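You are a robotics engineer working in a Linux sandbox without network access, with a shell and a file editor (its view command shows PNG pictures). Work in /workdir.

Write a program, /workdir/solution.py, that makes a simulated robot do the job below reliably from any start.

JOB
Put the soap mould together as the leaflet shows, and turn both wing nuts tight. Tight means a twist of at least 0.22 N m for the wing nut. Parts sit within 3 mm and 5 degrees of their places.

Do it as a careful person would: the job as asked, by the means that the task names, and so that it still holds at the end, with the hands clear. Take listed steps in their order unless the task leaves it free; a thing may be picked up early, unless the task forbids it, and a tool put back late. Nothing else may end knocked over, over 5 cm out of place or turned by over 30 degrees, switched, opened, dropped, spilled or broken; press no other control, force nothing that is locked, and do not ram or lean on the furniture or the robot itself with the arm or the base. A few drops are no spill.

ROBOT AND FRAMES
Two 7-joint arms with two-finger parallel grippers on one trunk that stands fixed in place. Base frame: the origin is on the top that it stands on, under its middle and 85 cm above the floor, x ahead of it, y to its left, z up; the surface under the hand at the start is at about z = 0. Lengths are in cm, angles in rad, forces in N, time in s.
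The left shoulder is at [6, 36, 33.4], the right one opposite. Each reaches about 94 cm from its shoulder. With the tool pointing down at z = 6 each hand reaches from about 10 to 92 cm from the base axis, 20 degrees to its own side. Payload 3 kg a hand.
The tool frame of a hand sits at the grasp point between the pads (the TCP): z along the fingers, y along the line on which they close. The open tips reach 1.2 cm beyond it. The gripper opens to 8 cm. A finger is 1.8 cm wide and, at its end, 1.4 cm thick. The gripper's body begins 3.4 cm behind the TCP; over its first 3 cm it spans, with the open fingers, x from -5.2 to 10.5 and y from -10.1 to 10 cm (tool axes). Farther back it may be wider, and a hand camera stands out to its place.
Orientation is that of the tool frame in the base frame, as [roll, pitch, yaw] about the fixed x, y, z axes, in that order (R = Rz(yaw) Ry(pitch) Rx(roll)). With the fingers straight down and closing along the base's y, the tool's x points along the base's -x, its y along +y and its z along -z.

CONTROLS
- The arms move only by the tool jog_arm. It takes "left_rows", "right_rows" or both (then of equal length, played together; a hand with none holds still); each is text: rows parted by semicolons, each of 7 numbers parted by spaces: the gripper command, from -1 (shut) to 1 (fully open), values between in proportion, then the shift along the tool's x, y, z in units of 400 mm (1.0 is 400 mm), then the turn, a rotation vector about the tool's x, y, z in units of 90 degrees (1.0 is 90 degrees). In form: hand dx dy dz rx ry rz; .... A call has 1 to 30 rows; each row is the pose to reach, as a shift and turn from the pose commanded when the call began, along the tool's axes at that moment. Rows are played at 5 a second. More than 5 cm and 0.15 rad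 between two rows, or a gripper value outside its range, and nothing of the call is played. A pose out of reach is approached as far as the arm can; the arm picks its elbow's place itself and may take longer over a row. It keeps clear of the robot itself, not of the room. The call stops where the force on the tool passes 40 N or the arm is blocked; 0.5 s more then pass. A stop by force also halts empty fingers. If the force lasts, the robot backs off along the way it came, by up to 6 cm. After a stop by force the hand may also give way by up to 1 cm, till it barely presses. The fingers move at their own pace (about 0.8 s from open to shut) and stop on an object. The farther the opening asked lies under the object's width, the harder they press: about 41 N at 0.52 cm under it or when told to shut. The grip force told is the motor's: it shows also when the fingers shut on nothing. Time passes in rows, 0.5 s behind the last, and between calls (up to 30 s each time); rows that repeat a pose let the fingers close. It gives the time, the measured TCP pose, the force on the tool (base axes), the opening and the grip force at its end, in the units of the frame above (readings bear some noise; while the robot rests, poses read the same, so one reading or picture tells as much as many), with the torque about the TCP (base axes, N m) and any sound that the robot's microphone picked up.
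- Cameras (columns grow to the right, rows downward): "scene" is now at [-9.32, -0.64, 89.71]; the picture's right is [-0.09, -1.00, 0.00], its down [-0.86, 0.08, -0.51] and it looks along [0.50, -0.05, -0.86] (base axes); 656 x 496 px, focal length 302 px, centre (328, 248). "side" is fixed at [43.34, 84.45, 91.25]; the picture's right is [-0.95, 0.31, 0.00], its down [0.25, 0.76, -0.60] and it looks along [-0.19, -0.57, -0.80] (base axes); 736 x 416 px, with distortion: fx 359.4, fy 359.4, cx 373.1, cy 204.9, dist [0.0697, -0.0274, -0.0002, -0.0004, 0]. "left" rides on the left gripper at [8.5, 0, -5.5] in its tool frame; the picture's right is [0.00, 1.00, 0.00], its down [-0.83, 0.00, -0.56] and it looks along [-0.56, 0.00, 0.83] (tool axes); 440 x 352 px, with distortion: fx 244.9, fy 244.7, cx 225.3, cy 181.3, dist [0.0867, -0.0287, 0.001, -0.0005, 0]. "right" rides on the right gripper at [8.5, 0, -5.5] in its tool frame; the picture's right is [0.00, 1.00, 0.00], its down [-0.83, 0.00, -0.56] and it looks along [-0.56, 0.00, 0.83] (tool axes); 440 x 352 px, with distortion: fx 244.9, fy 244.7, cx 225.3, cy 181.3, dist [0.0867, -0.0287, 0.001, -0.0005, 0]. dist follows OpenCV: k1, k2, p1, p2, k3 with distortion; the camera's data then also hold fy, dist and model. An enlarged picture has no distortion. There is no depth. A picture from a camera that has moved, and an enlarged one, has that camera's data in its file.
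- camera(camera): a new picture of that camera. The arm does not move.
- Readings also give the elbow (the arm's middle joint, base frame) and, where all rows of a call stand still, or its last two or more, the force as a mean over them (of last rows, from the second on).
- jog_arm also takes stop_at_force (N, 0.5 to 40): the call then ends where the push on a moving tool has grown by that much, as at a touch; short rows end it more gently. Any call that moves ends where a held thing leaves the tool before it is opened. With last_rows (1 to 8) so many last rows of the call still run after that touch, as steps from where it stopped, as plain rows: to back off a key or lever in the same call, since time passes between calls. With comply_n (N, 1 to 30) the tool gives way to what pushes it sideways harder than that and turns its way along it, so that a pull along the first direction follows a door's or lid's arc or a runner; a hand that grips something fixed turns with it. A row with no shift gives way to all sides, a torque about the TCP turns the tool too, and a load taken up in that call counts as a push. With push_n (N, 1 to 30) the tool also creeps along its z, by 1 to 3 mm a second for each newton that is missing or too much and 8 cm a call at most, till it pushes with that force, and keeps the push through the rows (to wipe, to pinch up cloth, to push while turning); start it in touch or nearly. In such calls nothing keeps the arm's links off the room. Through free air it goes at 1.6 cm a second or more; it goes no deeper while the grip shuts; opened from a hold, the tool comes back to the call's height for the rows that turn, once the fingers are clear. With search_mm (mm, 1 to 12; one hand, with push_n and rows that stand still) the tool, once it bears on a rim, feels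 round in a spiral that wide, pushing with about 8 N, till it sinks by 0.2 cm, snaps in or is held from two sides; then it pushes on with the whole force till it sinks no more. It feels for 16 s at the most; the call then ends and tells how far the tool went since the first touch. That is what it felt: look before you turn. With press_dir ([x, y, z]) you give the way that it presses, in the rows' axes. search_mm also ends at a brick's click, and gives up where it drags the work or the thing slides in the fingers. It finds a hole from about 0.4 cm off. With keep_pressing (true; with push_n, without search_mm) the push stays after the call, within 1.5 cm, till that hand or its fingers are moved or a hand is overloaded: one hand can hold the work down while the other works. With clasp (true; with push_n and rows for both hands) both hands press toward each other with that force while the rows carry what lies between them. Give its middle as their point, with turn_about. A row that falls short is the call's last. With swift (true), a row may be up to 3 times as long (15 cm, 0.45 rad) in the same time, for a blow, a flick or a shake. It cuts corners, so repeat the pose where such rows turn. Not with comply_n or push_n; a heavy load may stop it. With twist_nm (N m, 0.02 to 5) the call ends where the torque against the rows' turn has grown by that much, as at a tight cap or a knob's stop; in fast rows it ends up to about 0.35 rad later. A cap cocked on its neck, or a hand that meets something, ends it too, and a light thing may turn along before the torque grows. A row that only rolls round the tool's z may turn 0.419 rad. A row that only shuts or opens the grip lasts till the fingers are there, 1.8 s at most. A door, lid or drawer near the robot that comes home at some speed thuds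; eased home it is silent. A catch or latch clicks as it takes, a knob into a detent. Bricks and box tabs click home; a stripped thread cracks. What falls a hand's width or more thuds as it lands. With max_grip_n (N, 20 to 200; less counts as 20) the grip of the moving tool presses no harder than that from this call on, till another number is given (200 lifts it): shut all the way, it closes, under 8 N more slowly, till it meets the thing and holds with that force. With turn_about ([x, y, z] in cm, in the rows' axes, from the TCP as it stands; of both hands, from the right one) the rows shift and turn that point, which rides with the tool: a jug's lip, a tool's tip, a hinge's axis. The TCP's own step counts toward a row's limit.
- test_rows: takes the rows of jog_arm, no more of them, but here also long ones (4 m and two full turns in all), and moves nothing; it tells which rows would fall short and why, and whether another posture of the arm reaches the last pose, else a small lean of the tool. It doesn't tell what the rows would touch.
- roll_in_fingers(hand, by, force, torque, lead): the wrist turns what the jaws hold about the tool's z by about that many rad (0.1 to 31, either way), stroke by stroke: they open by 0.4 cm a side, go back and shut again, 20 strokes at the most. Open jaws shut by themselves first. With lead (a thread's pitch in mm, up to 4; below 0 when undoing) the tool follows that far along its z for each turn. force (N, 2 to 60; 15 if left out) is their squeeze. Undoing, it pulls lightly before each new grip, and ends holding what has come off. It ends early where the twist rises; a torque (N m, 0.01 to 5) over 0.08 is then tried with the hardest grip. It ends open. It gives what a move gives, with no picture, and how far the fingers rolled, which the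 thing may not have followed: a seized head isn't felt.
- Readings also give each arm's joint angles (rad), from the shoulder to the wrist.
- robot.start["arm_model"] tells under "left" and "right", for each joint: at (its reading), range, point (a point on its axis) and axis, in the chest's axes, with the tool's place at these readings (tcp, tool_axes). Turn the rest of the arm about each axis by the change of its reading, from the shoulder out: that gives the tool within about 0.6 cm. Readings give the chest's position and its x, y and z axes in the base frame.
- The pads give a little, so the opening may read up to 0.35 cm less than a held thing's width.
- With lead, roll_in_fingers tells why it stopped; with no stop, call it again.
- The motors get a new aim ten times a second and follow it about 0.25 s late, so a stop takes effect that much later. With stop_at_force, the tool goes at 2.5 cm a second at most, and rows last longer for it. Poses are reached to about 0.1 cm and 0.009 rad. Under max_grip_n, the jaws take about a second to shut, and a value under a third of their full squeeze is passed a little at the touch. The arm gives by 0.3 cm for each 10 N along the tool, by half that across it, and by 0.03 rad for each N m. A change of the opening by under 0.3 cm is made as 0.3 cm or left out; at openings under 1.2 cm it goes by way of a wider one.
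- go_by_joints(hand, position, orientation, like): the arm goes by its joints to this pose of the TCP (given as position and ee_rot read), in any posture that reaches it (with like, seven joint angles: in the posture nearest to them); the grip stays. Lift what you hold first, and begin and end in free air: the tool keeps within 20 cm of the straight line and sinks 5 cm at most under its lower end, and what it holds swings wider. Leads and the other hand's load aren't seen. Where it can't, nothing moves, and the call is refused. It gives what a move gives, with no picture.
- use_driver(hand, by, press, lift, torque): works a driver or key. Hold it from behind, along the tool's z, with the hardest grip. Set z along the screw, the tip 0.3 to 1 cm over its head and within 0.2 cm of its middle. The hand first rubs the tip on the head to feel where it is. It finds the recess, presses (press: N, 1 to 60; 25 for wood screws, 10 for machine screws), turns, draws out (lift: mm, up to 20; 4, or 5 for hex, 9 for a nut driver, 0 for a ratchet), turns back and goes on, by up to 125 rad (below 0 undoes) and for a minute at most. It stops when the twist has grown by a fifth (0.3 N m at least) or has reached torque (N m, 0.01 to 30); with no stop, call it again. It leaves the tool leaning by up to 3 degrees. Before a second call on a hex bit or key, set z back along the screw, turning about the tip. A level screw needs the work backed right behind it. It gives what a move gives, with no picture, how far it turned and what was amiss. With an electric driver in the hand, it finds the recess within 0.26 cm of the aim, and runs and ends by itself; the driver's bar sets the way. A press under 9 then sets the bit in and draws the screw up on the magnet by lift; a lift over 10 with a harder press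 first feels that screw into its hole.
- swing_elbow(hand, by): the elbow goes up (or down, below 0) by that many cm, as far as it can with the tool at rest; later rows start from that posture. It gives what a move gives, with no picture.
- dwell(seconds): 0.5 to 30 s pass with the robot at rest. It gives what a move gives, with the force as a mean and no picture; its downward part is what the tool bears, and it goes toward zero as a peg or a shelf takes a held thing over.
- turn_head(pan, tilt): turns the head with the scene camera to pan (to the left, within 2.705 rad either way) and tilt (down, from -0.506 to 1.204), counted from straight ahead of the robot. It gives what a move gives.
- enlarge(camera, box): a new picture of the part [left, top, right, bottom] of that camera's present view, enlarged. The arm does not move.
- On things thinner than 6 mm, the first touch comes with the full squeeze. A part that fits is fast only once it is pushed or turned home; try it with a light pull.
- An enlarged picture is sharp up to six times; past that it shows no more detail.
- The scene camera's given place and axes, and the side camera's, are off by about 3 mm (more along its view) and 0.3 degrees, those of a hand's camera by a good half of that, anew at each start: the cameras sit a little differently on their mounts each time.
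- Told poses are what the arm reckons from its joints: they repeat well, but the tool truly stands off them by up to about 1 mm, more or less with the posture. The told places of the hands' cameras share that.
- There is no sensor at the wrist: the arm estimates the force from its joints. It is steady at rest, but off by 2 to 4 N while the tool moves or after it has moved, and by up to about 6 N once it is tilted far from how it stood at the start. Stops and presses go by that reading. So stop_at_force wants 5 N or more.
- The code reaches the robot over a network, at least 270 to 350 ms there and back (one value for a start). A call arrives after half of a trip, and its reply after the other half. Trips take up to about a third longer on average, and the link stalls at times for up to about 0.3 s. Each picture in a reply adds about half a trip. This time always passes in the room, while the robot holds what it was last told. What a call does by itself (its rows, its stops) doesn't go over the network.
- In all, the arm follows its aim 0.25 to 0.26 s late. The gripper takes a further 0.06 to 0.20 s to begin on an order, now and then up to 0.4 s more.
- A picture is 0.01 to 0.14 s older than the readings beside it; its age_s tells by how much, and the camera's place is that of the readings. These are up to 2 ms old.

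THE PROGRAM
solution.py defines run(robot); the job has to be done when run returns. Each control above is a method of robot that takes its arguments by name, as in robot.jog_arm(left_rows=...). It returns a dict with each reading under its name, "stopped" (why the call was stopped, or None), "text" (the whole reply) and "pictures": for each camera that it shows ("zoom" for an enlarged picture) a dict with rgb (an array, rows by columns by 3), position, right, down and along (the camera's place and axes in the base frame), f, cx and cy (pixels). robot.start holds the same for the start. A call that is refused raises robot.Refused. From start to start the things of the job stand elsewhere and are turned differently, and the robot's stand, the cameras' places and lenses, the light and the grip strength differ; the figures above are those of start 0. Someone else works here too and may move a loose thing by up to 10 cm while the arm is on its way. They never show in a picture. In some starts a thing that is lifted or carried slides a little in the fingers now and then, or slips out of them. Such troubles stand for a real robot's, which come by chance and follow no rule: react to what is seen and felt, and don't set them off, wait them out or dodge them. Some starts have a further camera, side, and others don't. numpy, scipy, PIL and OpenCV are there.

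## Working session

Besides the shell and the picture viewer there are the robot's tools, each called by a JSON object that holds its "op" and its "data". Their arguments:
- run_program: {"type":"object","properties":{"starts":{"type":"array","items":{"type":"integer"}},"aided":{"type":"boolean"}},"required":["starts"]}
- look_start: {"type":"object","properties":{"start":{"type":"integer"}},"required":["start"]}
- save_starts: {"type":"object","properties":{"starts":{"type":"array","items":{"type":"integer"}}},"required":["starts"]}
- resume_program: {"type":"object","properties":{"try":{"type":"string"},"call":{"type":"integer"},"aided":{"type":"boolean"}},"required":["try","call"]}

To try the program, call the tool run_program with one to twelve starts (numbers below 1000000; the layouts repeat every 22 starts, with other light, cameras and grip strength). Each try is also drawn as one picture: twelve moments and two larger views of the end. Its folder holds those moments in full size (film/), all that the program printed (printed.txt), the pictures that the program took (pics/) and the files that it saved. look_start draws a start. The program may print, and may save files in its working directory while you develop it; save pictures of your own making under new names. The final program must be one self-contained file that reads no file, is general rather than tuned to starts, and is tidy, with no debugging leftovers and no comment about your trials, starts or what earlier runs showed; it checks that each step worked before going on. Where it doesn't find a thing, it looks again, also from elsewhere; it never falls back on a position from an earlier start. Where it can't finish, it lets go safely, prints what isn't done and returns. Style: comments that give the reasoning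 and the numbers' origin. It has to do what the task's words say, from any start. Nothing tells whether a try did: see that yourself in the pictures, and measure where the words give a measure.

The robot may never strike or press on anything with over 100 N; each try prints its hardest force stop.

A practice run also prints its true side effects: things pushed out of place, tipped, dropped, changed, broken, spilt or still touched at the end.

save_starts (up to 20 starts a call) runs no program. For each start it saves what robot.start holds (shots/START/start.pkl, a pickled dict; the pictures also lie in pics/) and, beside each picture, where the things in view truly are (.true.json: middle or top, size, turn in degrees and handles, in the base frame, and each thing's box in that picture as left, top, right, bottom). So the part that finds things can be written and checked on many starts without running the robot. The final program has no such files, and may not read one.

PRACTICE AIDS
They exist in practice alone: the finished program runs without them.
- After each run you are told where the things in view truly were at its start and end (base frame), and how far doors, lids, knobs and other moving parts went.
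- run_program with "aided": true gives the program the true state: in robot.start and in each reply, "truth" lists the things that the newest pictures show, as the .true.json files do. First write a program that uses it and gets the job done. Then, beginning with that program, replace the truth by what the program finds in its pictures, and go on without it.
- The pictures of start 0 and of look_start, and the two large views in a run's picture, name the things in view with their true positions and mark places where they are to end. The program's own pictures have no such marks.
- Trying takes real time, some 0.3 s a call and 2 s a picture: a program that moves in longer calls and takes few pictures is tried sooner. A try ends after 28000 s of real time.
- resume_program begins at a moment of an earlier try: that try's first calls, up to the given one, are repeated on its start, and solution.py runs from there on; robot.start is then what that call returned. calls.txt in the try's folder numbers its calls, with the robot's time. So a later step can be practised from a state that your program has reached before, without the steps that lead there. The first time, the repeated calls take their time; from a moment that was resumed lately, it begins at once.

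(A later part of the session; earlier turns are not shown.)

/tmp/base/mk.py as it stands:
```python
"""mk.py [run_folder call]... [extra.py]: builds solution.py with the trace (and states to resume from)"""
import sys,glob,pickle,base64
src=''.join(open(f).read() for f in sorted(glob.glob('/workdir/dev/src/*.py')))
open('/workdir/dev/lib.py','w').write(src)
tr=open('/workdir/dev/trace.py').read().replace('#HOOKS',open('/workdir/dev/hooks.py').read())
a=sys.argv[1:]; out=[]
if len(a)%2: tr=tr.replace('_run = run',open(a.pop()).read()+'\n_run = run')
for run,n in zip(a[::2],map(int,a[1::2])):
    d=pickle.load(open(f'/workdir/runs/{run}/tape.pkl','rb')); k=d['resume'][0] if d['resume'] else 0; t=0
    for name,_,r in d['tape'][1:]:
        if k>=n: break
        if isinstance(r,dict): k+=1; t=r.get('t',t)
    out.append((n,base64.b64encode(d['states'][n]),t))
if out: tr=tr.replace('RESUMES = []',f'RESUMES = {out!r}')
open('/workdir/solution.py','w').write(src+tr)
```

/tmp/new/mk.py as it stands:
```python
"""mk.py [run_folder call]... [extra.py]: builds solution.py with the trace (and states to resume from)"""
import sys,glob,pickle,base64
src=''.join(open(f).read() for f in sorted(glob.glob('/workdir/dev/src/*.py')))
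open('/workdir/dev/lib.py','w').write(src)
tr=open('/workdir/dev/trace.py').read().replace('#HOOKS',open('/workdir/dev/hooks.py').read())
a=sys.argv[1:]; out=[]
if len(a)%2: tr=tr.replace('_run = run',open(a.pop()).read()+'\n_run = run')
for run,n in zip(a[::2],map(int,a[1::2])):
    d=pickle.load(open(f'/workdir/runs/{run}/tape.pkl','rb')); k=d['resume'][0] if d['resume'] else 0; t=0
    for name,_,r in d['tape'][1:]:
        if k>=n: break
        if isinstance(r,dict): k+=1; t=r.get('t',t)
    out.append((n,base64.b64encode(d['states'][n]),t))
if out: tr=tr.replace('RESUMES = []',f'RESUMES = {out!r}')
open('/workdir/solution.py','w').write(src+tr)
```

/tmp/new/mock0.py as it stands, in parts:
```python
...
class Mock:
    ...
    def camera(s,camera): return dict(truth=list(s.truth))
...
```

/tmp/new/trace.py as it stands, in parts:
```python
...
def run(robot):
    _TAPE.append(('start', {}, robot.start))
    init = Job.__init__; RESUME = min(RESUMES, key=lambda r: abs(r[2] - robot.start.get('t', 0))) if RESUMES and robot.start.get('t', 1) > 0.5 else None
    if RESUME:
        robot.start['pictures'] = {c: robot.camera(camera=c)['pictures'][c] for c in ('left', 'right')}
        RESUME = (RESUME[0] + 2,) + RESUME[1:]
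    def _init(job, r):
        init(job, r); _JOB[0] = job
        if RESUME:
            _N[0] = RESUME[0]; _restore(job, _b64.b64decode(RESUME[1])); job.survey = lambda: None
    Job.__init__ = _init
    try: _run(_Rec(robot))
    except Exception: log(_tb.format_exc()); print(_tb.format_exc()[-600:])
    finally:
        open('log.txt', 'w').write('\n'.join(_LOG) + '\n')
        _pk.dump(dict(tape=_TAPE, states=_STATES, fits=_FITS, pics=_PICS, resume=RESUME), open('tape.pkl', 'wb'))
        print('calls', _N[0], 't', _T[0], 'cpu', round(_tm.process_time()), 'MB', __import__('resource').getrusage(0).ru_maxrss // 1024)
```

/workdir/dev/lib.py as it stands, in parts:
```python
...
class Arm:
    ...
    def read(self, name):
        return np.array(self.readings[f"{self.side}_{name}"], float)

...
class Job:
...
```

```bash
cd /workdir && cat dev/src/50_arm*
```

```text
# ----------------------------------------------------------------------------
# Moving an arm
# ----------------------------------------------------------------------------

# The first joint stays turned a little inward, so that the shoulder's bulges point away from the bench.
PARKED = np.array([0.3, -0.65, -1.0, 2.1, -0.55, 1.4, -0.8])
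# Moves by the joints are fast, and a touch on the way could pass 100 N. The arm's model is good
# to 0.6 cm and the joints lag unevenly by about as much, so such a move keeps this far off all things.
MARGIN = 1.5
# How much it tells against a pose that a part got away there, which may be chance, or that the arm was held up.
GOT_AWAY, HELD_UP = 1, 4


class Setback(Exception):
    """A step did not work out; the job goes on from a fresh look."""


class Stuck(Setback):
    """No way on is known, and only a better look could bring one up."""


class Arm:
    """One arm, its gripper and its camera."""

    def __init__(self, robot, side, readings, bench):
        self.robot, self.side, self.readings, self.bench = robot, side, readings, bench
        self.chain = Chain(robot.start, side)
        self.other = None
        # The pose it is making for, and those at which something went wrong, with how much that tells against them.
        self.errand, self.mishaps = None, []
        # Rows count from the commanded pose, which no reading gives.
        self.aim = self.pose
        self.opening = float(np.clip(self.width, 0, 8))
        # The part in the fingers, how it was taken, and its pose in the tool's frame.
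        self.held, self.grasp, self.hold = None, None, None
        # How the camera truly sits against where it is said to be, and how it sees the base's wood.
        self.mount, self.wood = np.eye(4), None
        x, y, _ = self.chain.shoulder
        # Its foot and column, with the 1.5 to 2 cm that the robot keeps clear of itself.
        self.column = np.array([box((x - 17, x), (y - 10, y + 10), (0, 10)),
                                *post(x, y, 9.8, 10.5), *post(x, y, 8.3, 42)])
        bench.stand = np.concatenate([bench.stand, self.column])
        self.parked = np.concatenate([self.chain.limbs(PARKED, 1.5)[0], self.chain.forward(PARKED)[0] @ hand_boxes(8)])

    def read(self, name):
        return np.array(self.readings[f"{self.side}_{name}"], float)

    @property
    def pose(self):
        return pose(self.read("position"), Rotation.from_euler("xyz", self.read("ee_rot")).as_matrix())

    @property
    def joints(self):
        return self.read("joint angles")

    @property
    def roll(self):
        """How far the last joint has turned the hand about its fingers, from the middle of its range."""
        return (self.joints[6] - self.chain.mid[6]) * np.sign(self.chain.axes[6] @ self.chain.tool[:3, 2])

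    @property
    def width(self):
        return float(self.read("gripper_width"))

    # Room

    def boxes(self):
        """The hand and what it holds, in the tool's frame."""
        hand = hand_boxes(self.width)
        return np.concatenate([hand, self.hold @ self.held.shape.boxes]) if self.held else hand

    def obstacles(self):
        """What the hand has to keep off. The other arm counts as it stands now."""
        other = self.other
        return np.concatenate([self.bench.boxes((self.held, other.held)),
                               other.chain.limbs(other.joints, 1.5)[0], other.pose @ other.boxes()])

    def forearm_gaps(self, joints):
        """The gaps between the forearm and each of the bench's things and of the other arm's column."""
        fixed = self.bench.boxes((self.held, self.other.held))
        not_own = ~(fixed[:, None] == self.column).all((2, 3)).any(1)
        return clearance(self.chain.limbs(joints)[:, 4:], fixed[not_own], MARGIN + 1, singly=True)

    def above(self, tool, least):
        """A pose at least so far above this one, and little more, at which the hand is in free air."""
        poses = np.array([lifted(tool, height) for height in least + np.arange(12)])
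        gaps = clearance(poses[:, None] @ self.boxes(), self.obstacles(), MARGIN, singly=True)
        # A tall thing stays as near at every height; that is no reason to stay near the low ones, too.
        return poses[((gaps - gaps.max(0)).min(1) - 0.08 * np.arange(12)).argmax()]

    def posture(self, target, near=None, below=None):
        """The best joint angles for a pose and what they cost, or (None, inf).

        With `below`, the arm has to get from there to that second pose as well.
        """
        joints = self.chain.postures(target)
        if not len(joints):
            return None, np.inf

        def strain(joints):
            room = self.forearm_gaps(joints).min(1)
            return np.where(room > 0.2, self.chain.strain(joints) + 0.5 * np.maximum(0, 2 - room), np.inf)

        cost = strain(joints)
        if below is not None:
            lower, arrived = self.chain.solve(below, joints, hold_third=True)
            arrived &= (self.chain.room(lower) > 0.12) & (np.abs(lower - joints).max(1) < 1)
            cost = np.where(arrived, np.maximum(cost, strain(lower)), np.inf)
        if near is not None:
            cost += 0.1 * np.abs(joints - near).sum(1)
        return (joints[cost.argmin()], cost.min()) if cost.min() < np.inf else (None, np.inf)

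    def approach(self, goal, near=None):
        """The same for coming down to a pose past the other arm.

        Where that went wrong before, it costs more; where the arm was held up twice, it is ruled out.
        """
        room = clearance(np.array([lifted(goal, height) @ HAND for height in (0, 4, 8)]), self.other.parked).min()
        doubt = sum(weight for failed, weight in self.mishaps if np.less(gap(failed, goal), (4, 0.4)).all())
        if room < 0.5 or doubt >= 2 * HELD_UP:
            return None, np.inf
        joints, cost = self.posture(lifted(goal, 7), near, goal)
        return joints, cost + max(0, 2 - room) + doubt

    # Straight moves

    def play(self, poses, **options):
        """One call of jog_arm through these tool poses; returns why it stopped, if it did."""
        steps = [step_of(inv(self.aim) @ row) / np.repeat([40, np.pi / 2], 3) for row in poses]
        rows = "; ".join(" ".join(f"{n:.5f}" for n in (self.opening / 4 - 1, *step)) for step in steps)
        reply = self.robot.jog_arm(**{f"{self.side}_rows": rows}, **options)
        self.readings.update(reply)
        distance, angle = gap(poses[-1], self.pose)
        if reply["stopped"] or "push_n" in options or distance > 0.6 or angle > 0.1:
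            way = poses[-1][:3, 3] - self.aim[:3, 3]
            if "row's line" in str(reply["stopped"]) and np.linalg.norm(way) > 0.05:
                share = (self.pose[:3, 3] - self.aim[:3, 3]) @ way / (way @ way)
                self.aim = between(self.aim, poses[-1], share)
            else:
                self.aim = self.pose
            if not reply["stopped"] and "push_n" not in options:
                return "the arm fell short"
        else:
            self.aim = poses[-1]
        return reply["stopped"]

    def line(self, target, stride=3.0, **options):
        """Straight to a pose. A row may be 5 cm and 0.15 rad long."""
        start = self.aim
        distance, angle = gap(start, target)
        count = int(max(1, np.ceil(distance / stride), np.ceil(angle / 0.12)))
        poses = [between(start, target, (k + 1) / count) for k in range(count)] + [target]
        for first in range(0, len(poses), 30):
            stopped = self.play(poses[first:first + 30], **options)
            if stopped:
                return stopped
        return None

    def grip(self, opening):
        self.opening = float(np.clip(opening, 0, 8))
        self.play([self.aim] * 2)

    # Moves by the joints

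    def route(self, target, joints, refused=(), wary=False):
        """Stops on a clear way to a posture, or None. Between stops the joints turn evenly.

        `refused` lists the legs, as pairs of postures, that the robot would not go.
        A wary way keeps what the hand holds from over the PITS.
        """
        boxes, obstacles = self.boxes(), self.obstacles()
        Stop = collections.namedtuple("Stop", "tool joints")

        def gaps(path):
            tools = self.chain.forward(path)[0][:, None]
            found = [clearance(tools @ boxes, obstacles, MARGIN + 1, singly=True), self.forearm_gaps(path)]
            if wary:
                found.append(clearance(tools @ box(*[(0, 0.1)] * 3), self.bench.frame @ PITS, MARGIN + 1, singly=True))
            return np.concatenate(found, 1)

        def sweep(tools, others):
            """About how far the hand's rim, 10 cm out, goes from each of some poses to the others."""
            return np.linalg.norm((tools - others) * (7, 7, 7, 1), axis=(-2, -1))

        ends = np.array([self.joints, joints])
        end_tools, end_gaps, verdicts = self.chain.forward(ends)[0], gaps(ends), {}

        def keeps_off(path):
            """Only a thing that is within the margin at an end may be so on the way, and only near that end."""
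            away = sweep(self.chain.forward(path)[0][:, None], end_tools)
            return (gaps(path) > np.minimum(MARGIN, (end_gaps - 0.3 + 0.1 * away[..., None]).min(1))).all()

        def clear(a, b):
            key = np.r_[a.joints, b.joints].tobytes()
            if key not in verdicts:
                path = np.linspace(a.joints, b.joints, 13)
                tools = self.chain.forward(path)[0]
                places, steps = tools[:, :3, 3], 12 * sweep(tools[1:], tools[:-1]).max() / MARGIN
                # The robot itself refuses a way that sinks by 5 cm or strays by 20.
                verdicts[key] = (
                    min(places[0, 2], places[-1, 2]) - places[:, 2].min() < 4
                    and np.linalg.norm(places - np.linspace(places[0], places[-1], 13), axis=1).max() < 18
                    and all(np.abs(np.subtract(leg, (a.joints, b.joints))).max() > 0.15 for leg in refused)
                    and keeps_off(path) and (steps < 12 or keeps_off(np.linspace(a.joints, b.joints, int(steps) + 2))))
            return verdicts[key]

        def stop_at(position, like):
            """The tool turned as it is in a posture, but at another place."""
            moved = pose(position, self.chain.forward(like)[0][0, :3, :3])
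            (found,), (arrived,) = self.chain.solve(moved, like)
            good = arrived and np.abs(found - like).max() < 1.2 and self.chain.room(found) > 0.1
            return [Stop(moved, found)] if good else []

        def way_on(way, move, like):
            return [way + [stop] for stop in stop_at(way[-1].tool[:3, 3] + move, like) if clear(way[-1], stop)]

        def plain_ways(end):
            """Ways out of an end that don't turn the hand: upward, or toward the open middle."""
            inward = OPEN_AIR - end.tool[:3, 3]
            moves = [4 * Z, 10 * Z, 22 * Z, 0.4 * inward, inward] + [10 * unit(inward * mask) for mask in (X, Y, X + Y)]
            return [way for move in moves if np.linalg.norm(move) > 3 for way in way_on([end], move, end.joints)]

        def random_ways(ways, far_end):
            """Out of a tight corner: a step any way from any stop, turning a little toward the far end."""
            return [new for way in chance.choices(ways, k=16) for new in way_on(
                way, 0.2 * (OPEN_AIR - way[-1].tool[:3, 3]) + [chance.gauss(0, 5) for _ in range(3)],
                way[-1].joints + chance.random() ** 2 * (far_end.joints - way[-1].joints) / 2)]

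        def length(way):
            return sum(6 + gap(a.tool, b.tool)[0] for a, b in zip(way, way[1:]))

        start, goal, chance = Stop(self.pose, self.joints), Stop(target, joints), random.Random(len(refused))
        exits, entries, tried = [[start]], [[goal]], set()
        for attempt in range(3 if wary else 12):
            # Joints swing the hand in an arc; more legs hold it nearer to the straight line.
            links = sorted((a + b + 8 * legs, k, m, legs) for (k, a), (m, b), legs in itertools.product(
                enumerate(map(length, exits)), enumerate(map(length, entries)), (1, 2, 3) if attempt else (1,))
                if (k, m, legs) not in tried)
            for _, k, m, legs in links[:250] if attempt < 2 else chance.sample(links, min(len(links), 60)):
                tried.add((k, m, legs))
                first, last = exits[k][-1], entries[m][-1]
                middle = [stop for share in np.arange(1, legs) / legs for stop in stop_at(
                    (first.tool + share * (last.tool - first.tool))[:3, 3],
                    first.joints + share * (last.joints - first.joints))]
                if all(clear(a, b) for a, b in zip([first] + middle, middle + [last])):
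                    return exits[k][1:] + middle + entries[m][::-1]
            exits += random_ways(exits, goal) if attempt else plain_ways(start)
            entries += random_ways(entries, start) if attempt else plain_ways(goal)
        return None

    def travel(self, target, joints=None):
        """Through free air to a pose."""
        if joints is None:
            joints = self.posture(target, self.joints)[0]
        refused, small_load = [], self.held and not self.held.is_board
        while joints is not None and len(refused) < 6:
            stops = small_load and self.route(target, joints, refused, wary=True) or self.route(target, joints, refused)
            if not stops:
                break
            for stop, like in stops:
                try:
                    reply = self.robot.go_by_joints(
                        hand=self.side, position=stop[:3, 3].tolist(), like=like.tolist(),
                        orientation=Rotation.from_matrix(stop[:3, :3]).as_euler("xyz").tolist())
                except self.robot.Refused:
                    refused.append((self.joints, like))
                    break
                self.readings.update(reply)
                self.aim = stop
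                if reply["stopped"] or gap(stop, self.pose)[0] > 1:
                    self.aim = self.pose
                    raise Setback(f"the {self.side} arm was stopped on its way: {reply['stopped']}")
            else:
                return
        raise Setback(f"the {self.side} arm has no clear way")

    def hover(self, goal, height):
        """Through free air to some height over a pose, in a posture that can go down to it."""
        target, self.errand = self.above(goal, height), goal
        joints, _ = self.posture(target, self.joints, goal)
        if joints is None:
            raise Setback(f"the {self.side} arm does not reach there")
        self.travel(target, joints)

    def park(self):
        """Out to its own side, high over the table and out of the other arm's way."""
        if np.abs(self.joints - PARKED).max() > 0.1:
            self.travel(self.chain.forward(PARKED)[0][0], PARKED)
```

```bash
cd /workdir && cat dev/src/55_eyes* dev/src/35_search*
```

```text
# ----------------------------------------------------------------------------
# Looking
# ----------------------------------------------------------------------------

def zoom(arm, cut):
    return arm.robot.enlarge(camera=arm.side, box=np.round(cut).astype(int).tolist())["pictures"]["zoom"]


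def as_picture(arm, shot):
    return Picture(shot, arm.mount, arm.pose @ hand_boxes(arm.width)[:6], arm.wood)


def snap(arm, points=None):
    """A picture of the arm's camera, enlarged so that it just takes in the points."""
    lens = arm.robot.start["pictures"][arm.side]
    size = np.array(lens["rgb"].shape[1::-1], float)
    middle, half = size / 2, size / 2
    if points is not None:
        local = carry(inv(arm.pose @ CAMERA), points)
        pixels = np.clip(lens["f"] * local[:, :2] / np.maximum(local[:, 2:], 1) + (lens["cx"], lens["cy"]), 0, size)
        half = size / 2 * max((np.ptp(pixels, axis=0) / size).max(), 1 / 6)  # sharp up to six times
        middle = np.clip((pixels.min(0) + pixels.max(0)) / 2, half, size - half)
    return as_picture(arm, zoom(arm, np.r_[middle - half, middle + half]))


def mosaic(arm):
    """The camera's whole view at twice its detail, put together from four enlarged pictures."""
    lens = arm.robot.start["pictures"][arm.side]
    size = np.array(lens["rgb"].shape[1::-1])
    whole = {"rgb": np.zeros((*2 * size[::-1], 3), np.uint8), **{name: 2 * lens[name] for name in ("f", "cx", "cy")}}
    for corner in itertools.product((0, 0.48), repeat=2):
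        tile = zoom(arm, np.r_[size * corner, size * np.add(corner, 0.52)])
        ratio = whole["f"] / tile["f"]
        origin = [whole[name] - 0.5 - ratio * (tile[name] - 0.5) for name in ("cx", "cy")]
        cv2.warpAffine(np.ascontiguousarray(tile["rgb"]), np.c_[ratio * np.eye(2), origin], (2 * size).tolist(),
                       whole["rgb"], cv2.INTER_LINEAR, cv2.BORDER_TRANSPARENT)
    return as_picture(arm, {**tile, **whole})


def around(point, radius):
    return point + radius * np.r_[np.eye(3), -np.eye(3)]


def edgewise(part):
    """Places from which a board shows little more than an edge."""
    return carry(part.pose, [(x, 0, z) for x in (-12, 0, 12) for z in (-20, 25)]) if part.is_board else ()


def go_look(arm, point, radius, unlike=(), yaw=None):
    """Brings the camera to a thing of that radius, to see it from another side than the eyes `unlike`."""
    arm.other.park()
    distance = 16 + radius  # the fingers, 10 cm ahead of the camera, stay well clear of it
    leeway = min(0.4, 0.7 - radius / distance)
    options = []
    for heading, tilt, aside in itertools.product(
            np.arange(12) * 30 * DEG if yaw is None else [yaw], (0, 17 * DEG, 34 * DEG), (0, -leeway, leeway)):
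        tool = from_above((0, 0, 0), heading, tilt)
        # The point lies a little above the picture's middle, clear of the fingers.
        tool[:3, 3] = point - carry(tool @ CAMERA, distance * unit(np.array([aside, -0.1, 1])))
        eye = carry(tool, CAMERA[:3, 3])
        parted = min([np.arccos(np.clip(unit(eye - point) @ unit(seen - point), -1, 1)) for seen in unlike] + [9])
        cost = 3 * max(0, 40 * DEG - parted) + 0.2 * abs(aside) + tilt ** 2 + 0.1 * gap(tool, arm.aim)[1]
        options.append((cost, tool, eye))
    tools = np.array([tool for _, tool, _ in options])
    room = clearance(tools[:, None] @ arm.boxes(), arm.obstacles())
    ranked = []
    for (cost, tool, eye), free in zip(options, room):
        if free > 2:
            hidden = sum(shape.hides(carry(inv(where), around(point, 0.8)), carry(inv(where), eye)).mean()
                         for shape, where in arm.bench.hiders()[1:]
                         if np.linalg.norm(carry(where, shape.middle) - point) > 1.5)
            ranked.append((cost + 2 * hidden + 0.3 * (4 - free), tool))
    ranked.sort(key=lambda option: option[0])
    best = (np.inf, None, None)
    for cost, tool in ranked:
        if cost + 0.3 > best[0]:
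            break
        joints, strain = arm.posture(tool, arm.joints)
        if cost + strain < best[0] and arm.route(tool, joints):
            best = (cost + strain, tool, joints)
    if best[1] is None:
        raise Setback(f"the {arm.side} camera cannot get there")
    arm.travel(*best[1:])


def close_ups(arms, point, radius, unlike=()):
    """Two pictures of a place from different sides, by the first arm that gets there; or None."""
    for arm in arms:
        pictures = []
        try:
            for _ in range(2):
                go_look(arm, point, radius, [*unlike, *(picture.eye for picture in pictures)])
                pictures.append(snap(arm, around(point, radius + 1.5)))
            return pictures
        except Setback:
            continue
    return None


def overlook(arm, eye, yaw=0.0):
    """Brings the camera to a place, looking straight down."""
    arm.other.park()
    tool = from_above((0, 0, 0), yaw, np.arcsin(-CAMERA[0, 2]))
    tool[:3, 3] = eye - carry(tool, CAMERA[:3, 3])
    arm.travel(tool)


def calibrate(arm, earlier=()):
    """Measures the base, and how the camera sits on the hand, by looking from three sides."""
    bench, pictures = arm.bench, list(earlier)
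    for yaw in (0, -90 * DEG, 90 * DEG, 45 * DEG, -45 * DEG):
        if len(pictures) < 3 + len(earlier):
            try:
                go_look(arm, carry(bench.frame, BASE_TOP * Z), 14, yaw=yaw)
            except Setback:
                continue
            pictures.append(snap(arm, carry(bench.frame, BASE.corners * (1.15, 1.1, 0.3))))
    if len(pictures) < 2:
        raise Setback(f"the {arm.side} camera does not get a view of the base")
    bench.frame, arm.mount = fit_base(bench.frame, pictures, bench.hiders()[1:])
    for picture in pictures:
        picture.camera = picture.told @ arm.mount
    arm.wood = np.median([wood_hue(picture, bench.frame) for picture in pictures], 0)


# ----------------------------------------------------------------------------
# Searching a picture for a shape
# ----------------------------------------------------------------------------

def directions(count):
    """Unit vectors spread evenly over the sphere (a golden spiral)."""
    z, angle = 1 - (2 * np.arange(count) + 1) / count, np.arange(count) * np.pi * (3 - np.sqrt(5))
    return np.c_[np.sqrt(1 - z * z) * np.cos(angle), np.sqrt(1 - z * z) * np.sin(angle), z]


VIEWS = directions(300)


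@functools.cache
def templates(shape):
    """For each of VIEWS, points that show from there: 24 on edges that run lengthwise,
    24 on the other edges and 16 on faces."""
    def some(which, count):
        return np.flatnonzero(which)[np.linspace(0, which.sum() - 1, count).astype(int)]

    edges, spots = [], []
    for eye in shape.middle + 40 * VIEWS:
        facing = (shape.faces * (eye - shape.points)[:, None]).sum(2) > 0
        shown = (~shape.smooth | (facing[:, 0] != facing[:, 1])) & ~shape.hides(shape.points, eye)
        lengthwise = np.abs(shape.ways[:, 0]) > 0.8
        edges.append(np.r_[some(shown & lengthwise, 24), some(shown & ~lengthwise, 24)])
        spots.append(some(~shape.hides(shape.spots, eye), 16))
    return np.array(edges), np.array(spots)


class Sweep:
    """A picture made ready for sliding one shape over it."""

    def __init__(self, picture, kind, point, reach, bench):
        self.picture, self.shape = picture, SHAPES.get(kind, BASE)
        likeness = picture.likeness(kind, picture.rgb) if kind in HUES else np.ones(picture.rgb.shape[:2])
        # Parts that are known already account for the edges and colours where they show.
        unknown = np.ones(picture.rgb.shape[:2], np.float32)
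        for each in itertools.chain(*(part.boxes for part in bench.parts)):
            corners = picture.project(carry(each, CUBE.corners))
            cv2.fillConvexPoly(unknown, cv2.convexHull(np.int32(corners.round())), 0.2)
        # Coarse enough to forgive the steps between turns: 50 px for a nut, 115 for a side.
        self.shrink = min(1, (30 / self.shape.size + 4) / picture.scale(point))
        rgb, likeness, unknown = (cv2.resize(each, None, fx=self.shrink, fy=self.shrink, interpolation=cv2.INTER_AREA)
                                  for each in (picture.rgb, likeness, unknown))
        # For 8 directions, how clear an edge lies across each within a pixel of every place.
        dx, dy = (cv2.Sobel(rgb, cv2.CV_32F, *order) / 4 for order in ((1, 0), (0, 1)))
        slopes = np.array([np.linalg.norm(np.cos(angle) * dx + np.sin(angle) * dy, axis=2)
                           for angle in np.arange(8) * np.pi / 8]) / (cv2.blur(rgb.mean(2), (5, 5)) + 25)
        slopes = np.maximum(0, slopes - 1.5 * np.roll(slopes, 4, 0) - 0.03)
        layers = [cv2.GaussianBlur(cv2.dilate(slope / (slope + 0.08), np.ones((3, 3))), (0, 0), 0.8)
                  for slope in slopes]
        self.half = int(reach * self.shrink * picture.scale(point)) + 1
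        self.width = 2 * self.half + 1
        layers = np.uint8(255 * np.array(layers + [likeness]) * cv2.erode(unknown, np.ones((3, 3))))
        layers = np.pad(layers, [(0, 0)] + [(self.width,) * 2] * 2)
        self.windows = np.lib.stride_tricks.sliding_window_view(layers, (self.width,) * 2, (1, 2))

    def slide(self, turns, point):
        """For each turn, the best score within reach of a point, and the ray to the shape's middle there."""
        picture, shape = self.picture, self.shape
        if len(turns) > 500:  # in lots, to spare memory
            return tuple(map(np.concatenate, zip(self.slide(turns[:500], point), self.slide(turns[500:], point))))

        def pixels(points):
            turned = point + (points - shape.middle) @ turns.transpose(0, 2, 1)
            return (picture.project(turned) + 0.5) * self.shrink - 0.5

        def means(layers, places):
            corners = places.round().astype(int) + self.width - self.half
            columns, rows = np.clip(corners, 0, np.array(self.windows.shape[2:0:-1]) - 1).T
            total = sum(self.windows[index].astype(np.uint16) for index in zip(layers.T, rows, columns))
            return total / (255 * len(rows))

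        edges, spots = (each[((picture.eye - point) @ turns @ VIEWS.T).argmax(1)] for each in templates(shape))
        places = pixels(shape.points[edges])
        along = pixels(shape.points[edges] + 0.01 * shape.ways[edges]) - places
        layers = (np.arctan2(along[..., 1], along[..., 0]) * 8 / np.pi + 4).round().astype(int) % 8
        # Long straight lines are everywhere: the ends and notches have to show as well.
        outline = np.sqrt(means(layers[:, :24], places[:, :24]) * means(layers[:, 24:], places[:, 24:]))
        colour = means(np.full(spots.shape, 8), pixels(shape.spots[spots]))
        scores = (outline * (0.3 + 0.7 * np.sqrt(colour))).reshape(len(turns), -1)
        moves = np.c_[np.divmod(scores.argmax(1), self.width)][:, ::-1] - self.half
        return scores.max(1), picture.rays(picture.project(point) + moves / self.shrink)


def turns_of(kind, ups):
    """The ways for a part to lie with one of `ups`, in its own frame, upward.

    The yaws lie so close that none of its points is over 0.4 cm off the nearest.
    """
    if kind != "clamp block":
        ups = ups[ups[:, 1] >= 0]  # the others look the same after half a turn
    count = 72 if SHAPES[kind].size > 10 else 24
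    level = Rotation.from_euler("zy", np.c_[-np.arctan2(ups[:, 1], ups[:, 0]), -np.arccos(ups[:, 2])]).as_matrix()
    yaws = Rotation.from_euler("z", np.arange(count)[:, None] * 2 * np.pi / count).as_matrix()
    return (yaws[:, None] @ level).reshape(-1, 3, 3)


def likely_turns(kind, resting):
    """The turns in which a part rests on a level top, or else those in which it may lean as well."""
    ups = np.r_[np.eye(3), -np.eye(3)] if resting else np.r_[np.eye(3), -np.eye(3), directions(200)]
    return turns_of(kind, ups[np.abs(ups[:, 0]) < 0.6] if SHAPES[kind].size > 10 else ups)


def sightings(kind, picture, bench):
    """Poses in which a wide picture may show a part that is not yet known, and their scores, the best first."""
    shape, turns = SHAPES[kind], likely_turns(kind, resting=True)
    rises = -((shape.corners - shape.middle) @ turns[:, 2].T).min(0)
    sweep = Sweep(picture, kind, np.array([30, 0, 2]), 3.5, bench)
    tops = np.concatenate([bench.frame @ [BOARD, BASE.boxes[0]]]
                          + [part.boxes for part in bench.parts if part.seat is not None])
    solids = np.concatenate([bench.stand, bench.frame @ SURROUNDINGS, tops] + [part.boxes for part in bench.parts])
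    found = []
    for x, y in itertools.product(np.arange(6, 60, 6), np.arange(-54, 55, 6)):
        # It may lie on the table, on the board or on what stands of the mould.
        below = tops[clearance(tops[:, None], box((x - 3, x + 3), (y - 3, y + 3), (0, 9))[None]) < 0]
        for floor in {0, *np.round(below[:, 2, 3] + np.abs(below[:, 2, :3]).sum(1), 1)}:
            point = np.array([x, y, floor + 1.2])
            if picture.shows(picture.project(point)):
                scores, rays = sweep.slide(turns, point)
                best = scores.argmax()
                middle = picture.eye + rays[best] * (floor + rises[best] - picture.eye[2]) / rays[best, 2]
                where = pose(middle, turns[best]) @ pose(-shape.middle)
                if clearance(where @ shape.boxes, solids) > -1:
                    found.append((scores[best], where, middle))
    found.sort(key=lambda each: -each[0])
    found = [(score, where) for k, (score, where, middle) in enumerate(found)
             if all(np.linalg.norm((middle - better)[:2]) > 2 for _, _, better in found[:k])]
    fits = [(score, *verify(kind, where, [picture], bench.hiders())) for score, where in found[:10]]
    return sorted(((where, np.sqrt(score * support)) for score, where, support in fits), key=lambda fit: -fit[1])


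def colour_support(kind, where, pictures, hiders):
    """How much the faces of a part that would show there have its colour (0 to 1)."""
    spots = carry(where, SHAPES[kind].spots)
    likeness = np.concatenate([picture.likeness(kind, picture.colours(picture.project(
        spots[picture.sees(spots, [(SHAPES[kind], where), *hiders])]))) for picture in pictures])
    return likeness.sum() / max(len(likeness), 5)


def cross_support(shape, where, pictures, hiders):
    """How well the edges show that run across a board's length: its ends and its notches (0 to 1)."""
    support = []
    for picture in pictures:
        points, across = picture.edges_of(shape, where, hiders)
        along = unit(picture.project(carry(where, points + 0.01 * X)) - picture.project(carry(where, points)))
        support += list(edge_support(shape, where, picture, hiders)[np.abs((along * across).sum(1)) > 0.5])
    return sum(support) / max(len(support), 10)


def verify(kind, guess, pictures, hiders, slack=(0.4, 0.4, 0.4, 0.1, 0.1, 0.1), reach=0.5, axes=np.eye(3)):
    """Fits a part to the pictures from a guess; tells how well its edges and colour agree, if it has room there."""
    where, support = fit_pose(SHAPES[kind], guess, pictures, slack, hiders, reach, axes)
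    if kind in ("side", "end"):
        # The base and its cleats are of much the same wood, with long edges like theirs, but have no notches.
        support = min(support, 0.2 + cross_support(SHAPES[kind], where, pictures, hiders))
    spots = carry(lifted(where, 0.2), SHAPES[kind].spots)  # a fit may sink that far into what the part rests on
    buried = sum(shape.holds(carry(inv(place), spots)).mean() for shape, place in hiders)
    return where, support * min(1, 0.4 + 2 * colour_support(kind, where, pictures, hiders)) * (buried < 0.25)


def locate(kind, pictures, turns, point, bench):
    """For each turn, where near a point a part's middle best fits pictures from different sides, and a score."""
    shape = SHAPES[kind]
    scores, rays = map(np.array, zip(*[Sweep(picture, kind, point, 2.5, bench).slide(turns, point)
                                       for picture in pictures]))
    # The middle lies where the rays of the pictures come nearest to each other.
    square = np.eye(3) - rays[..., :, None] * rays[..., None, :]
    eyes = np.array([picture.eye for picture in pictures])[:, None, :, None]
    middles = np.linalg.solve(square.sum(0) + 0.01 * np.eye(3), (square @ eyes).sum(0) + 0.01 * point[:, None])
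    sunk = -((shape.corners - shape.middle) @ turns[:, 2].T).min(0) - middles[:, 2, 0]
    apart = np.linalg.norm(square @ (middles - eyes), axis=(2, 3)).max(0)
    return middles[:, :, 0], turns, scores.mean(0) - 0.1 * (apart + np.maximum(0, sunk))


def recognise(part, pictures, bench):
    """The pose near its last known one in which a part best fits close pictures, and how well."""
    kind, shape, hiders = part.kind, part.shape, bench.hiders()
    # A board that falls on the mould tips off it, and ends up lower and to one side of where it struck.
    lower = part.middle - 3 * Z
    points = [point for point in (lower, *around(lower, 3)) if point[2] > -1.5] if part.is_board else [part.middle]
    middles, turns, scores = map(np.concatenate, zip(*[
        locate(kind, pictures, likely_turns(kind, resting=False), point, bench) for point in points]))

    def fit_from(centred):
        return verify(kind, centred @ pose(-shape.middle), pictures, hiders)

    def evidence(fit):
        """Counts the edges that show: seen from above, a board's plain edge would pass for its notched one."""
        return (fit[1] - 0.35) * sum(len(picture.edges_of(shape, fit[0], hiders)[0]) for picture in pictures) ** 0.7

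    fits = [verify(kind, part.pose, pictures, hiders)]
    for _ in range(8):
        best = scores.argmax()
        fits.append(fit_from(pose(middles[best], turns[best])))
        scores[(turns * turns[best]).sum((1, 2)) > 1 + 2 * np.cos(12 * DEG)] = -1
    # Its long edges fit as well where it is a little off along them, or the other way up.
    for moves in ((shift(0.5), shift(-0.5)), (turn(X, np.pi), turn(Y, np.pi))):
        best = max(fits, key=evidence)[0] @ pose(shape.middle)
        fits += [fit_from(best @ move) for move in moves]
    return max(fits, key=evidence)


def find_base(picture):
    """The mould's frame as one picture from high above tells it, and how well that fits."""
    turns = Rotation.from_euler("z", np.arange(-45, 46, 3)[:, None] * DEG).as_matrix()
    point = picture.eye * (1, 1, 0) + BASE.middle
    scores, rays = Sweep(picture, "base", point, 22, Bench()).slide(turns, point)
    ray = rays[scores.argmax()]
    guess = pose(picture.eye + ray * (point - picture.eye)[2] / ray[2], turns[scores.argmax()]) @ pose(-BASE.middle)
    return fit_pose(BASE, guess, [picture], (1, 1, 0.05, 0.001, 0.001, 0.05), reach=1)


def wood_hue(picture, frame):
    """The hue of the base's top, between its grooves."""
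    spots = list(itertools.product((-7.2, -3, 3, 7.2), range(-10, 11, 2), [BASE_TOP]))
    return np.median(hue(picture.colours(picture.project(carry(frame, spots)))), 0)


def fit_base(guess, pictures, hiders):
    """The mould's frame, and the camera's mount, from pictures taken with the hand turned differently."""
    def frame(values):
        return guess @ shift(*values[:3]) @ turn(Z, values[3])

    def seen_from(values):
        shifts = values[10:].reshape(-1, 3)
        return [shift(*moved) @ inv(picture.told @ from_step(values[4:10])) @ frame(values)
                for picture, moved in zip(pictures, shifts)]

    # The board lies flat on the table. The mount may be 2 mm and 0.2 degrees off, the arm 0.5 mm.
    slack = [1, 1, 0.05, 0.02] + [0.25] * 3 + [0.004] * 3 + [0.04] * (3 * len(pictures))
    values = fit_edges(BASE, pictures, seen_from, slack, hiders, reach=0.7)
    return frame(values), from_step(values[4:10])
```

```bash
cd /workdir && python - <<'E'
p='/workdir/dev/trace.py'; s=open(p).read()
s=s.replace("""    if RESUME:
        robot.start['pictures'] = {c: robot.camera(camera=c)['pictures'][c] for c in ('left', 'right')}
""","""    if robot.start.get('t', 0) > 0.5:
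        robot.start['pictures'] = {c: robot.camera(camera=c)['pictures'][c] for c in ('left', 'right')}
    if RESUME:
""")
open(p,'w').write(s)
E
cat > dev/x_few.py <<'E'
_drag0 = Job.draw_out; _DR = [0]
def _dr(job, plan):
    _DR[0] += 1
    if _DR[0] > 3: raise RuntimeError('enough')
    return _drag0(job, plan)
Job.draw_out = _dr
E
python dev/mk.py dev/x_few.py; cat dev/build.sh; cat dev/tp.py | head -70
```

```text
#!/bin/bash
# build.sh [extra file appended]
cd /workdir; cat dev/src/*.py > dev/lib.py; cat dev/lib.py $@ > solution.py
from ds import *
def tape(run):
    d=pickle.load(open(f'/workdir/runs/{run}/tape.pkl','rb'))
    for name,k,r in d['tape'][1:]:
        if isinstance(r,dict):
            for p in (r.get('pictures') or {}).values(): p['rgb']=cv2.imdecode(p['rgb'],1)
    return d
class Refused(Exception): pass
class End(BaseException): pass
class Replay:
    Refused=Refused
    def __init__(s,d): s.t=d['tape']; s.start=s.t[0][2]; s.i=0
    def __getattr__(s,name):
        def call(**k):
            s.i+=1
            if s.i>=len(s.t) or s.t[s.i][0]!=name: raise End(f'{s.i} {name} {k}')
            r=s.t[s.i][2]
            if isinstance(r,str): raise Refused(r)
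            return r
        return call
def job_at(run,call):
    """a Job with the state saved at that call and the readings of then"""
    d=tape(run); job=Job(Replay(d)); s=pickle.loads(d['states'][call]); n=d['resume'][0] if d['resume'] else 0
    for i,(name,k,r) in enumerate(d['tape'][1:]):
        if n>=call: break
        if isinstance(r,dict):
            n+=1; job.left.robot.i=i+1
            if name not in('enlarge','camera','test_rows'): job.left.readings.update(r)
    job.bench.frame=s['frame']
    for q in s['parts']:
        p=Part(q['kind'],q['pose']); p.__dict__.update(q); job.bench.parts.append(p)
    for a in job.arms: a.__dict__.update(s['arms'][a.side])
    return job
import os,lib
def fits(run):
    """[(call,name,args,kwargs,result,truth)] with today's classes"""
    d=pickle.load(open(f'/workdir/runs/{run}/tape.pkl','rb')); cache={}
    def back(x):
        if isinstance(x,dict):
            if 'PIC' in x:
                p=Picture.__new__(Picture); p.__dict__.update(x['v']); p.fingers=[(CUBE,f) for f in p.fingers]
                if x['PIC'] not in cache: cache[x['PIC']]=cv2.imdecode(d['pics'][x['PIC']],1).astype(np.float32)
                p.rgb=cache[x['PIC']]; return p
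            if 'SHAPE' in x: n=x['SHAPE']; return assembly(n) if isinstance(n,tuple) else SHAPES.get(n) or getattr(lib,n)
            if 'BENCH' in x:
                b=Bench(); b.frame,b.stand,ps=x['BENCH']
                for q in ps: p=Part(q['kind'],q['pose']); p.__dict__.update(q); b.parts.append(p)
                return b
        return [back(y) for y in x] if isinstance(x,list) else x
    class F:
        def __init__(s,f): s.n,s.name,s.f,s.truth=f[0],f[1],f,f[5]
        a=property(lambda s: back(s.f[2])); k=property(lambda s:{n:back(v) for n,v in s.f[3].items()}); r=property(lambda s: back(s.f[4]))
    return [F(f) for f in d['fits']]
def overlay(p,items,k=1.5):
    k=k if p.size[0]<500 else k/2
    im=cv2.resize(bgr(p),None,fx=k,fy=k,interpolation=cv2.INTER_CUBIC)
    for j,(shape,where,h) in enumerate(items):
        pts,ac=p.edges_of(shape,where,h); s=edge_support(shape,where,p,h)
        for (u,v),g in zip((p.project(carry(where,pts))+.5)*k-.5,s):
            cv2.circle(im,(int(round(u*16)),int(round(v*16))),14,[(0,255,0),(255,255,0)][j%2] if g>.2 else (0,0,255),-1,cv2.LINE_AA,4)
    return im
```

{"op": "resume_program", "data": {"try": "061_start225", "call": 111}}

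```text
start 225: the program ran to its end; ended at 434 s after 114 calls; force stops 2, the hardest at 46 N; side effects: none; picture: runs/062_start225/film.png
truly, at the start (base frame, cm): mould side middle [33.3, 23.8, 3.7], turned 0.0 degrees; mould side middle [33.3, 16.0, 3.7], turned 0.0 degrees; long divider middle [33.3, 19.9, 3.7], turned 0.0 degrees; mould end middle [35.3, -18.7, 3.4], turned 0.0 degrees; mould end middle [35.3, -22.0, 3.4], turned 0.0 degrees; cross divider middle [35.3, -24.9, 3.4], turned 0.0 degrees; cross divider middle [35.3, -27.6, 3.4], turned 0.0 degrees; cross divider middle [35.3, -30.3, 3.4], turned 0.0 degrees; clamp block middle [23.1, 8.1, 3.6], turned -90.0 degrees; clamp block middle [23.1, 0.1, 3.6], turned -90.0 degrees; wing nut middle [19.0, -25.4, 0.8], turned 171.0 degrees; wing nut middle [23.9, -10.0, 1.7], turned -8.0 degrees; sprayer pump handle middle [63.0, 2.0, 24.1], slid to 0.0 (shut 0.0, open 9.0); sprayer trigger button middle [63.0, -3.8, 21.0], slid to -0.0 (shut 0.0, open 0.4); grater drum middle [38.0, -43.0, 13.5], turned to 0.0 degrees (shut 0.0, open 360.0); stain spray trigger middle [50.3, 15.3, 18.3], turned to -0.0 degrees (shut 0.0, open 18.0)
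truly, at the end (base frame, cm): mould side middle [31.0, -1.9, 4.6], turned 90.0 degrees; mould side middle [42.6, -1.7, 4.6], turned -90.0 degrees; long divider middle [36.9, 1.2, 2.9], turned 110.0 degrees; mould end middle [35.3, -18.7, 3.4], turned 0.0 degrees; mould end middle [35.3, -22.0, 3.4], turned 0.0 degrees; cross divider middle [35.3, -24.9, 3.4], turned 0.0 degrees; cross divider middle [35.3, -27.6, 3.4], turned 0.0 degrees; cross divider middle [35.3, -30.3, 3.4], turned 0.0 degrees; clamp block middle [23.1, 8.1, 3.6], turned -90.0 degrees; clamp block middle [23.1, 0.1, 3.6], turned -90.0 degrees; wing nut middle [19.0, -25.4, 0.8], turned 171.0 degrees; wing nut middle [24.1, -10.0, 1.7], turned -8.0 degrees; water pitcher middle [28.6, 74.0, 8.5], turned -125.0 degrees; hand-crank washer lid middle [52.8, 100.0, 24.0], turned to -0.0 degrees (shut 0.0, open 100.0); detergent pump middle [64.0, 73.0, 22.9], slid to -0.0 (shut 0.0, open 1.3); softener pump middle [64.0, 59.0, 22.9], slid to -0.0 (shut 0.0, open 1.3)
truly, parts that move: sprayer pump handle slides from 0 (shut) to 90 (open) mm: 0 at the start, 0 to 0 on the way, 0 at the end; sprayer trigger button slides from 0 (shut) to 4 (open) mm: -0 at the start, -0 to -0 on the way, -0 at the end; grater drum turns from 0 (shut) to 360 (open) degrees: 0 at the start, 0 to 0 on the way, 0 at the end; stain spray trigger turns from 0 (shut) to 18 (open) degrees: -0 at the start, -0 to -0 on the way, -0 at the end; soap flaker crank turns from 0 (shut) to 360 (open) degrees: 0 at the start, 0 to 0 on the way, 0 at the end; softener pump slides from 0 (shut) to 13 (open) mm: -0 at the start, -0 to -0 on the way, -0 at the end; hand-crank washer lid turns from 0 (shut) to 100 (open) degrees: -0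 at the start, -0 to -0 on the way, -0 at the end; detergent pump slides from 0 (shut) to 13 (open) mm: -0 at the start, -0 to -0 on the way, -0 at the end
Not done: enough. Steps left: long divider, end, end, cross divider, cross divider, cross divider, clamp block, clamp block, wing nut, wing nut.
calls 112 t 433.7 cpu 40 MB 295
```

```bash
cd /workdir && grep -n -A16 "drag [lr]" runs/062_start225/log.txt | cut -c1-250
```

```text
71:  63  332.6   drag right long divider c17.5 at[0.01 1.71 2.49] w0.00 tilt 0->0 from [-0.1   3.06  2.92] r[ 90.4  -0.2 -90. ] to [2.9  3.06 1.18] r[ 90.4  -0.2 -90. ]
72-  64  335.7     . jog r [36.67 -7.4  23.61] F [-1.2 -0.6  0.3] M [ 0.   -0.09  0.03] w 0.0   
73-  65  338.4     . go_ r [34.09  1.35 10.58] F [-0.4  0.1  0. ] M [-0.01 -0.12  0.01] w 0.0   
74-  66  338.4     fit_pose -> long divider 0.78 [0.06 3.05 2.9 ] r[ 90.1   0.2 -89.6] moved [ 0.01 -0.02 -0.16 -0.32  0.4  -0.39] 0.0s
75-  67  341.7     . jog r [34.3   1.26  7.12] F [-0.7 -0.6  0.1] M [ 0.08 -0.08  0.11] w 0.0 {'stop_at_force': 8}  
76-  68  343.5     . jog r [34.23  1.32  5.13] F [ 0.2 -0.2 -0.4] M [-0.07  0.    0.14] w 0.0 {'stop_at_force': 8}  
77-  69  346.3     . jog r [34.21  1.29  4.36] F [-0.9 -0.4 -0.2] M [ 0.19 -0.16  0.05] w 0.0 {'stop_at_force': 8} stopped in row 10 (right hand): TOUCH; the 
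78-  70  348.0     . jog r [34.76  1.29  4.37] F [ 0.4 -0.5  0.2] M [ 0.1   0.03 -0.05] w 0.0 {'push_n': 7, 'press_dir': [-0.0, -0.01, 1.0]} stopped in row 5 (right hand): the force on the tool passed its limit at 46 N (the reading 
79-  71  349.3     . jog r [34.75  1.29  4.37] F [ 0.5 -0.5  0.7] M [ 0.09  0.   -0.05] w 0.0   
80-  72  350.9     . jog r [34.74  1.35  9.4 ] F [-0.6 -0.5 -1.1] M [ 0.17 -0.17 -0.07] w 0.0   
81-  73  352.9   . go_ r [36.27  2.14 17.44] F [-1.4  0.9 -1.5] M [ 0.01 -0.13 -0.13] w 0.0   
82-  75  356.2   . go_ r [36.75  9.55 16.  ] F [ 0.1 -1.  -0.2] M [ 0.1  -0.07 -0.02] w 0.0   
83-  76  356.2   recognise long divider [34.79  1.28  1.14]
84-  76  356.2   recognise -> 0.76 [-0.03  3.16  2.9 ] r[ 89.6  -0.  -88.8] 1.0s
85-  76  356.2 recover SETBACK the long divider did not come along with the fingers
86-  77  359.2   . jog r [36.75  9.54 16.  ] F [ 0.4 -0.8 -0.2] M [ 0.08 -0.04 -0.03] w 1.2   
87-  77  359.2 fit_next STATE long divider [0.  0.  2.1]
--
89:  77  359.2   drag right long divider c17.2 at[0.   1.72 2.51] w0.00 tilt 0->0 from [-0.03  3.16  2.9 ] r[ 89.6  -0.  -88.8] to [2.97 3.15 1.12] r[ 89.6  -0.  -88.8]
90-  78  361.4     . jog r [36.75  9.54 16.  ] F [ 0.2 -0.9 -0.3] M [ 0.09 -0.07 -0.05] w 0.0   
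91-  79  368.2     . go_ r [34.16  1.37 10.57] F [0.6 0.4 0.8] M [ 0.01 -0.04  0.  ] w 0.0   
92-  80  368.2     fit_pose -> long divider 0.81 [-0.08  3.22  2.9 ] r[ 89.5  -0.2 -88.6] moved [-0.06 -0.    0.05 -0.12  0.19  0.17] 0.0s
93-  81  371.2     . jog r [34.12  1.4   7.09] F [-0.5 -0.6 -0.7] M [ 0.07 -0.01  0.09] w 0.0 {'stop_at_force': 8}  
94-  82  373.1     . jog r [34.11  1.43  5.27] F [0.1 0.5 0.7] M [-0.06  0.07  0.03] w 0.0 {'stop_at_force': 8}  
95-  83  376.6     . jog r [34.06  1.44  4.36] F [-0.6 -0.6  1. ] M [ 0.06 -0.08  0.02] w 0.0 {'stop_at_force': 8} stopped in row 14 (right hand): TOUCH; the 
96-  84  378.3     . jog r [34.55  1.36  4.34] F [-1.   1.2 -0.3] M [-0.19 -0.15  0.04] w 0.0 {'push_n': 7, 'press_dir': [0.0, -0.0, 1.0]} stopped in row 4 (right hand): the force on the tool passed its limit at 40 N (the reading 
97-  85  379.5     . jog r [34.52  1.39  4.34] F [-0.9  1.2 -0.1] M [-0.19 -0.13  0.05] w 0.0   
98-  86  381.2     . jog r [34.5   1.41  9.37] F [-1.  -0.1 -1.7] M [ 0.03 -0.22  0.04] w 0.0   
99-  87  382.6   . go_ r [32.67  9.59 16.02] F [ 0.6 -0.2 -0.6] M [0.18 0.04 0.03] w 0.0   
100-  89  385.4   . go_ r [37.33 -0.31 17.24] F [ 0.2 -1.1  0.9] M [ 0.18  0.01 -0.12] w 0.0   
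101-  90  385.4   recognise long divider [34.59  1.32  1.13]
102-  90  385.4   recognise -> 0.82 [0.1  3.14 2.93] r[ 89.6   0.2 -88.8] 1.0s
103-  90  385.4 recover SETBACK the long divider did not come along with the fingers
104-  91  388.4   . jog r [37.3  -0.28 17.22] F [ 0.  -0.7  1.1] M [ 0.06  0.02 -0.1 ] w 1.2   
105-  91  388.4 fit_next STATE long divider [0.  0.  2.1]
--
107:  91  388.4   drag left long divider c17.0 at[-0.01  1.72  2.51] w0.00 tilt 0->0 from [0.1  3.14 2.93] r[ 89.6   0.2 -88.8] to [3.1  3.14 1.14] r[ 89.6   0.2 -88.8]
108-  92  392.2     . go_ r [ 35.28 -37.84  30.34] F [ 0.7 -0.3 -0.7] M [0.17 0.17 0.07] w 1.2   
109-  93  394.6     . go_ r [ 33.25 -75.35  43.47] F [0.1 0.9 0. ] M [-0.14 -0.03  0.06] w 1.2   
110-  94  396.6     . jog l [33.28 75.4  43.48] F [-0.6 -1.5 -1.1] M [ 0.12 -0.06  0.23] w 0.0   
111-  95  398.9     . go_ l [33.61 50.77 35.53] F [-0.7 -0.1 -1.9] M [-0.08 -0.02  0.2 ] w 0.0   
112-  96  401.9     . go_ l [34.25  1.28 19.62] F [-0.4 -1.7 -2. ] M [0.1  0.05 0.06] w 0.0   
113-  97  403.4     . go_ l [34.24  1.37  9.63] F [ 0.4 -1.4 -1.9] M [ 0.12 -0.03  0.16] w 0.0   
114-  98  403.4     fit_pose -> long divider 0.83 [0.1  3.13 2.93] r[ 89.6   0.1 -88.9] moved [ 0.01  0.    0.    0.04 -0.1   0.08] 0.0s
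115-  99  405.9     . jog l [34.29  1.35  7.15] F [-0.1 -0.1 -1.7] M [0.01 0.03 0.22] w 0.0 {'stop_at_force': 8}  
116- 100  407.8     . jog l [34.25  1.27  5.23] F [-0.9 -1.6 -2.1] M [ 0.16 -0.17  0.09] w 0.0 {'stop_at_force': 8}  
117- 101  411.3     . jog l [34.29  1.32  4.32] F [-0.6 -1.  -0.6] M [ 0.09 -0.07  0.21] w 0.0 {'stop_at_force': 8} stopped in row 13 (left hand): TOUCH; the  
118- 102  413.9     . jog l [37.14  1.26  4.33] F [-7.1 -1.7  8.4] M [-0.06  0.    0.19] w 0.0 {'push_n': 7, 'press_dir': [-0.0, -0.0, 1.0]}  
119- 103  415.2     . jog l [37.14  1.26  4.33] F [-6.8 -1.7  8.7] M [-0.06  0.    0.16] w 0.0   
120- 104  416.8     . jog l [37.27  1.35  9.01] F [-0.1 -2.  -1.5] M [ 0.26 -0.11  0.13] w 0.0   
121- 105  418.7   . go_ l [39.64 -6.9  16.01] F [-1.5  0.8 -1.3] M [-0.12 -0.06  0.07] w 0.0   
122- 107  423.1   . go_ l [37.97 -0.25 17.48] F [ 0.4 -1.4 -0.7] M [ 0.38 -0.1   0.02] w 0.0   
123- 108  423.1   recognise long divider [37.13  1.27  1.15]
```

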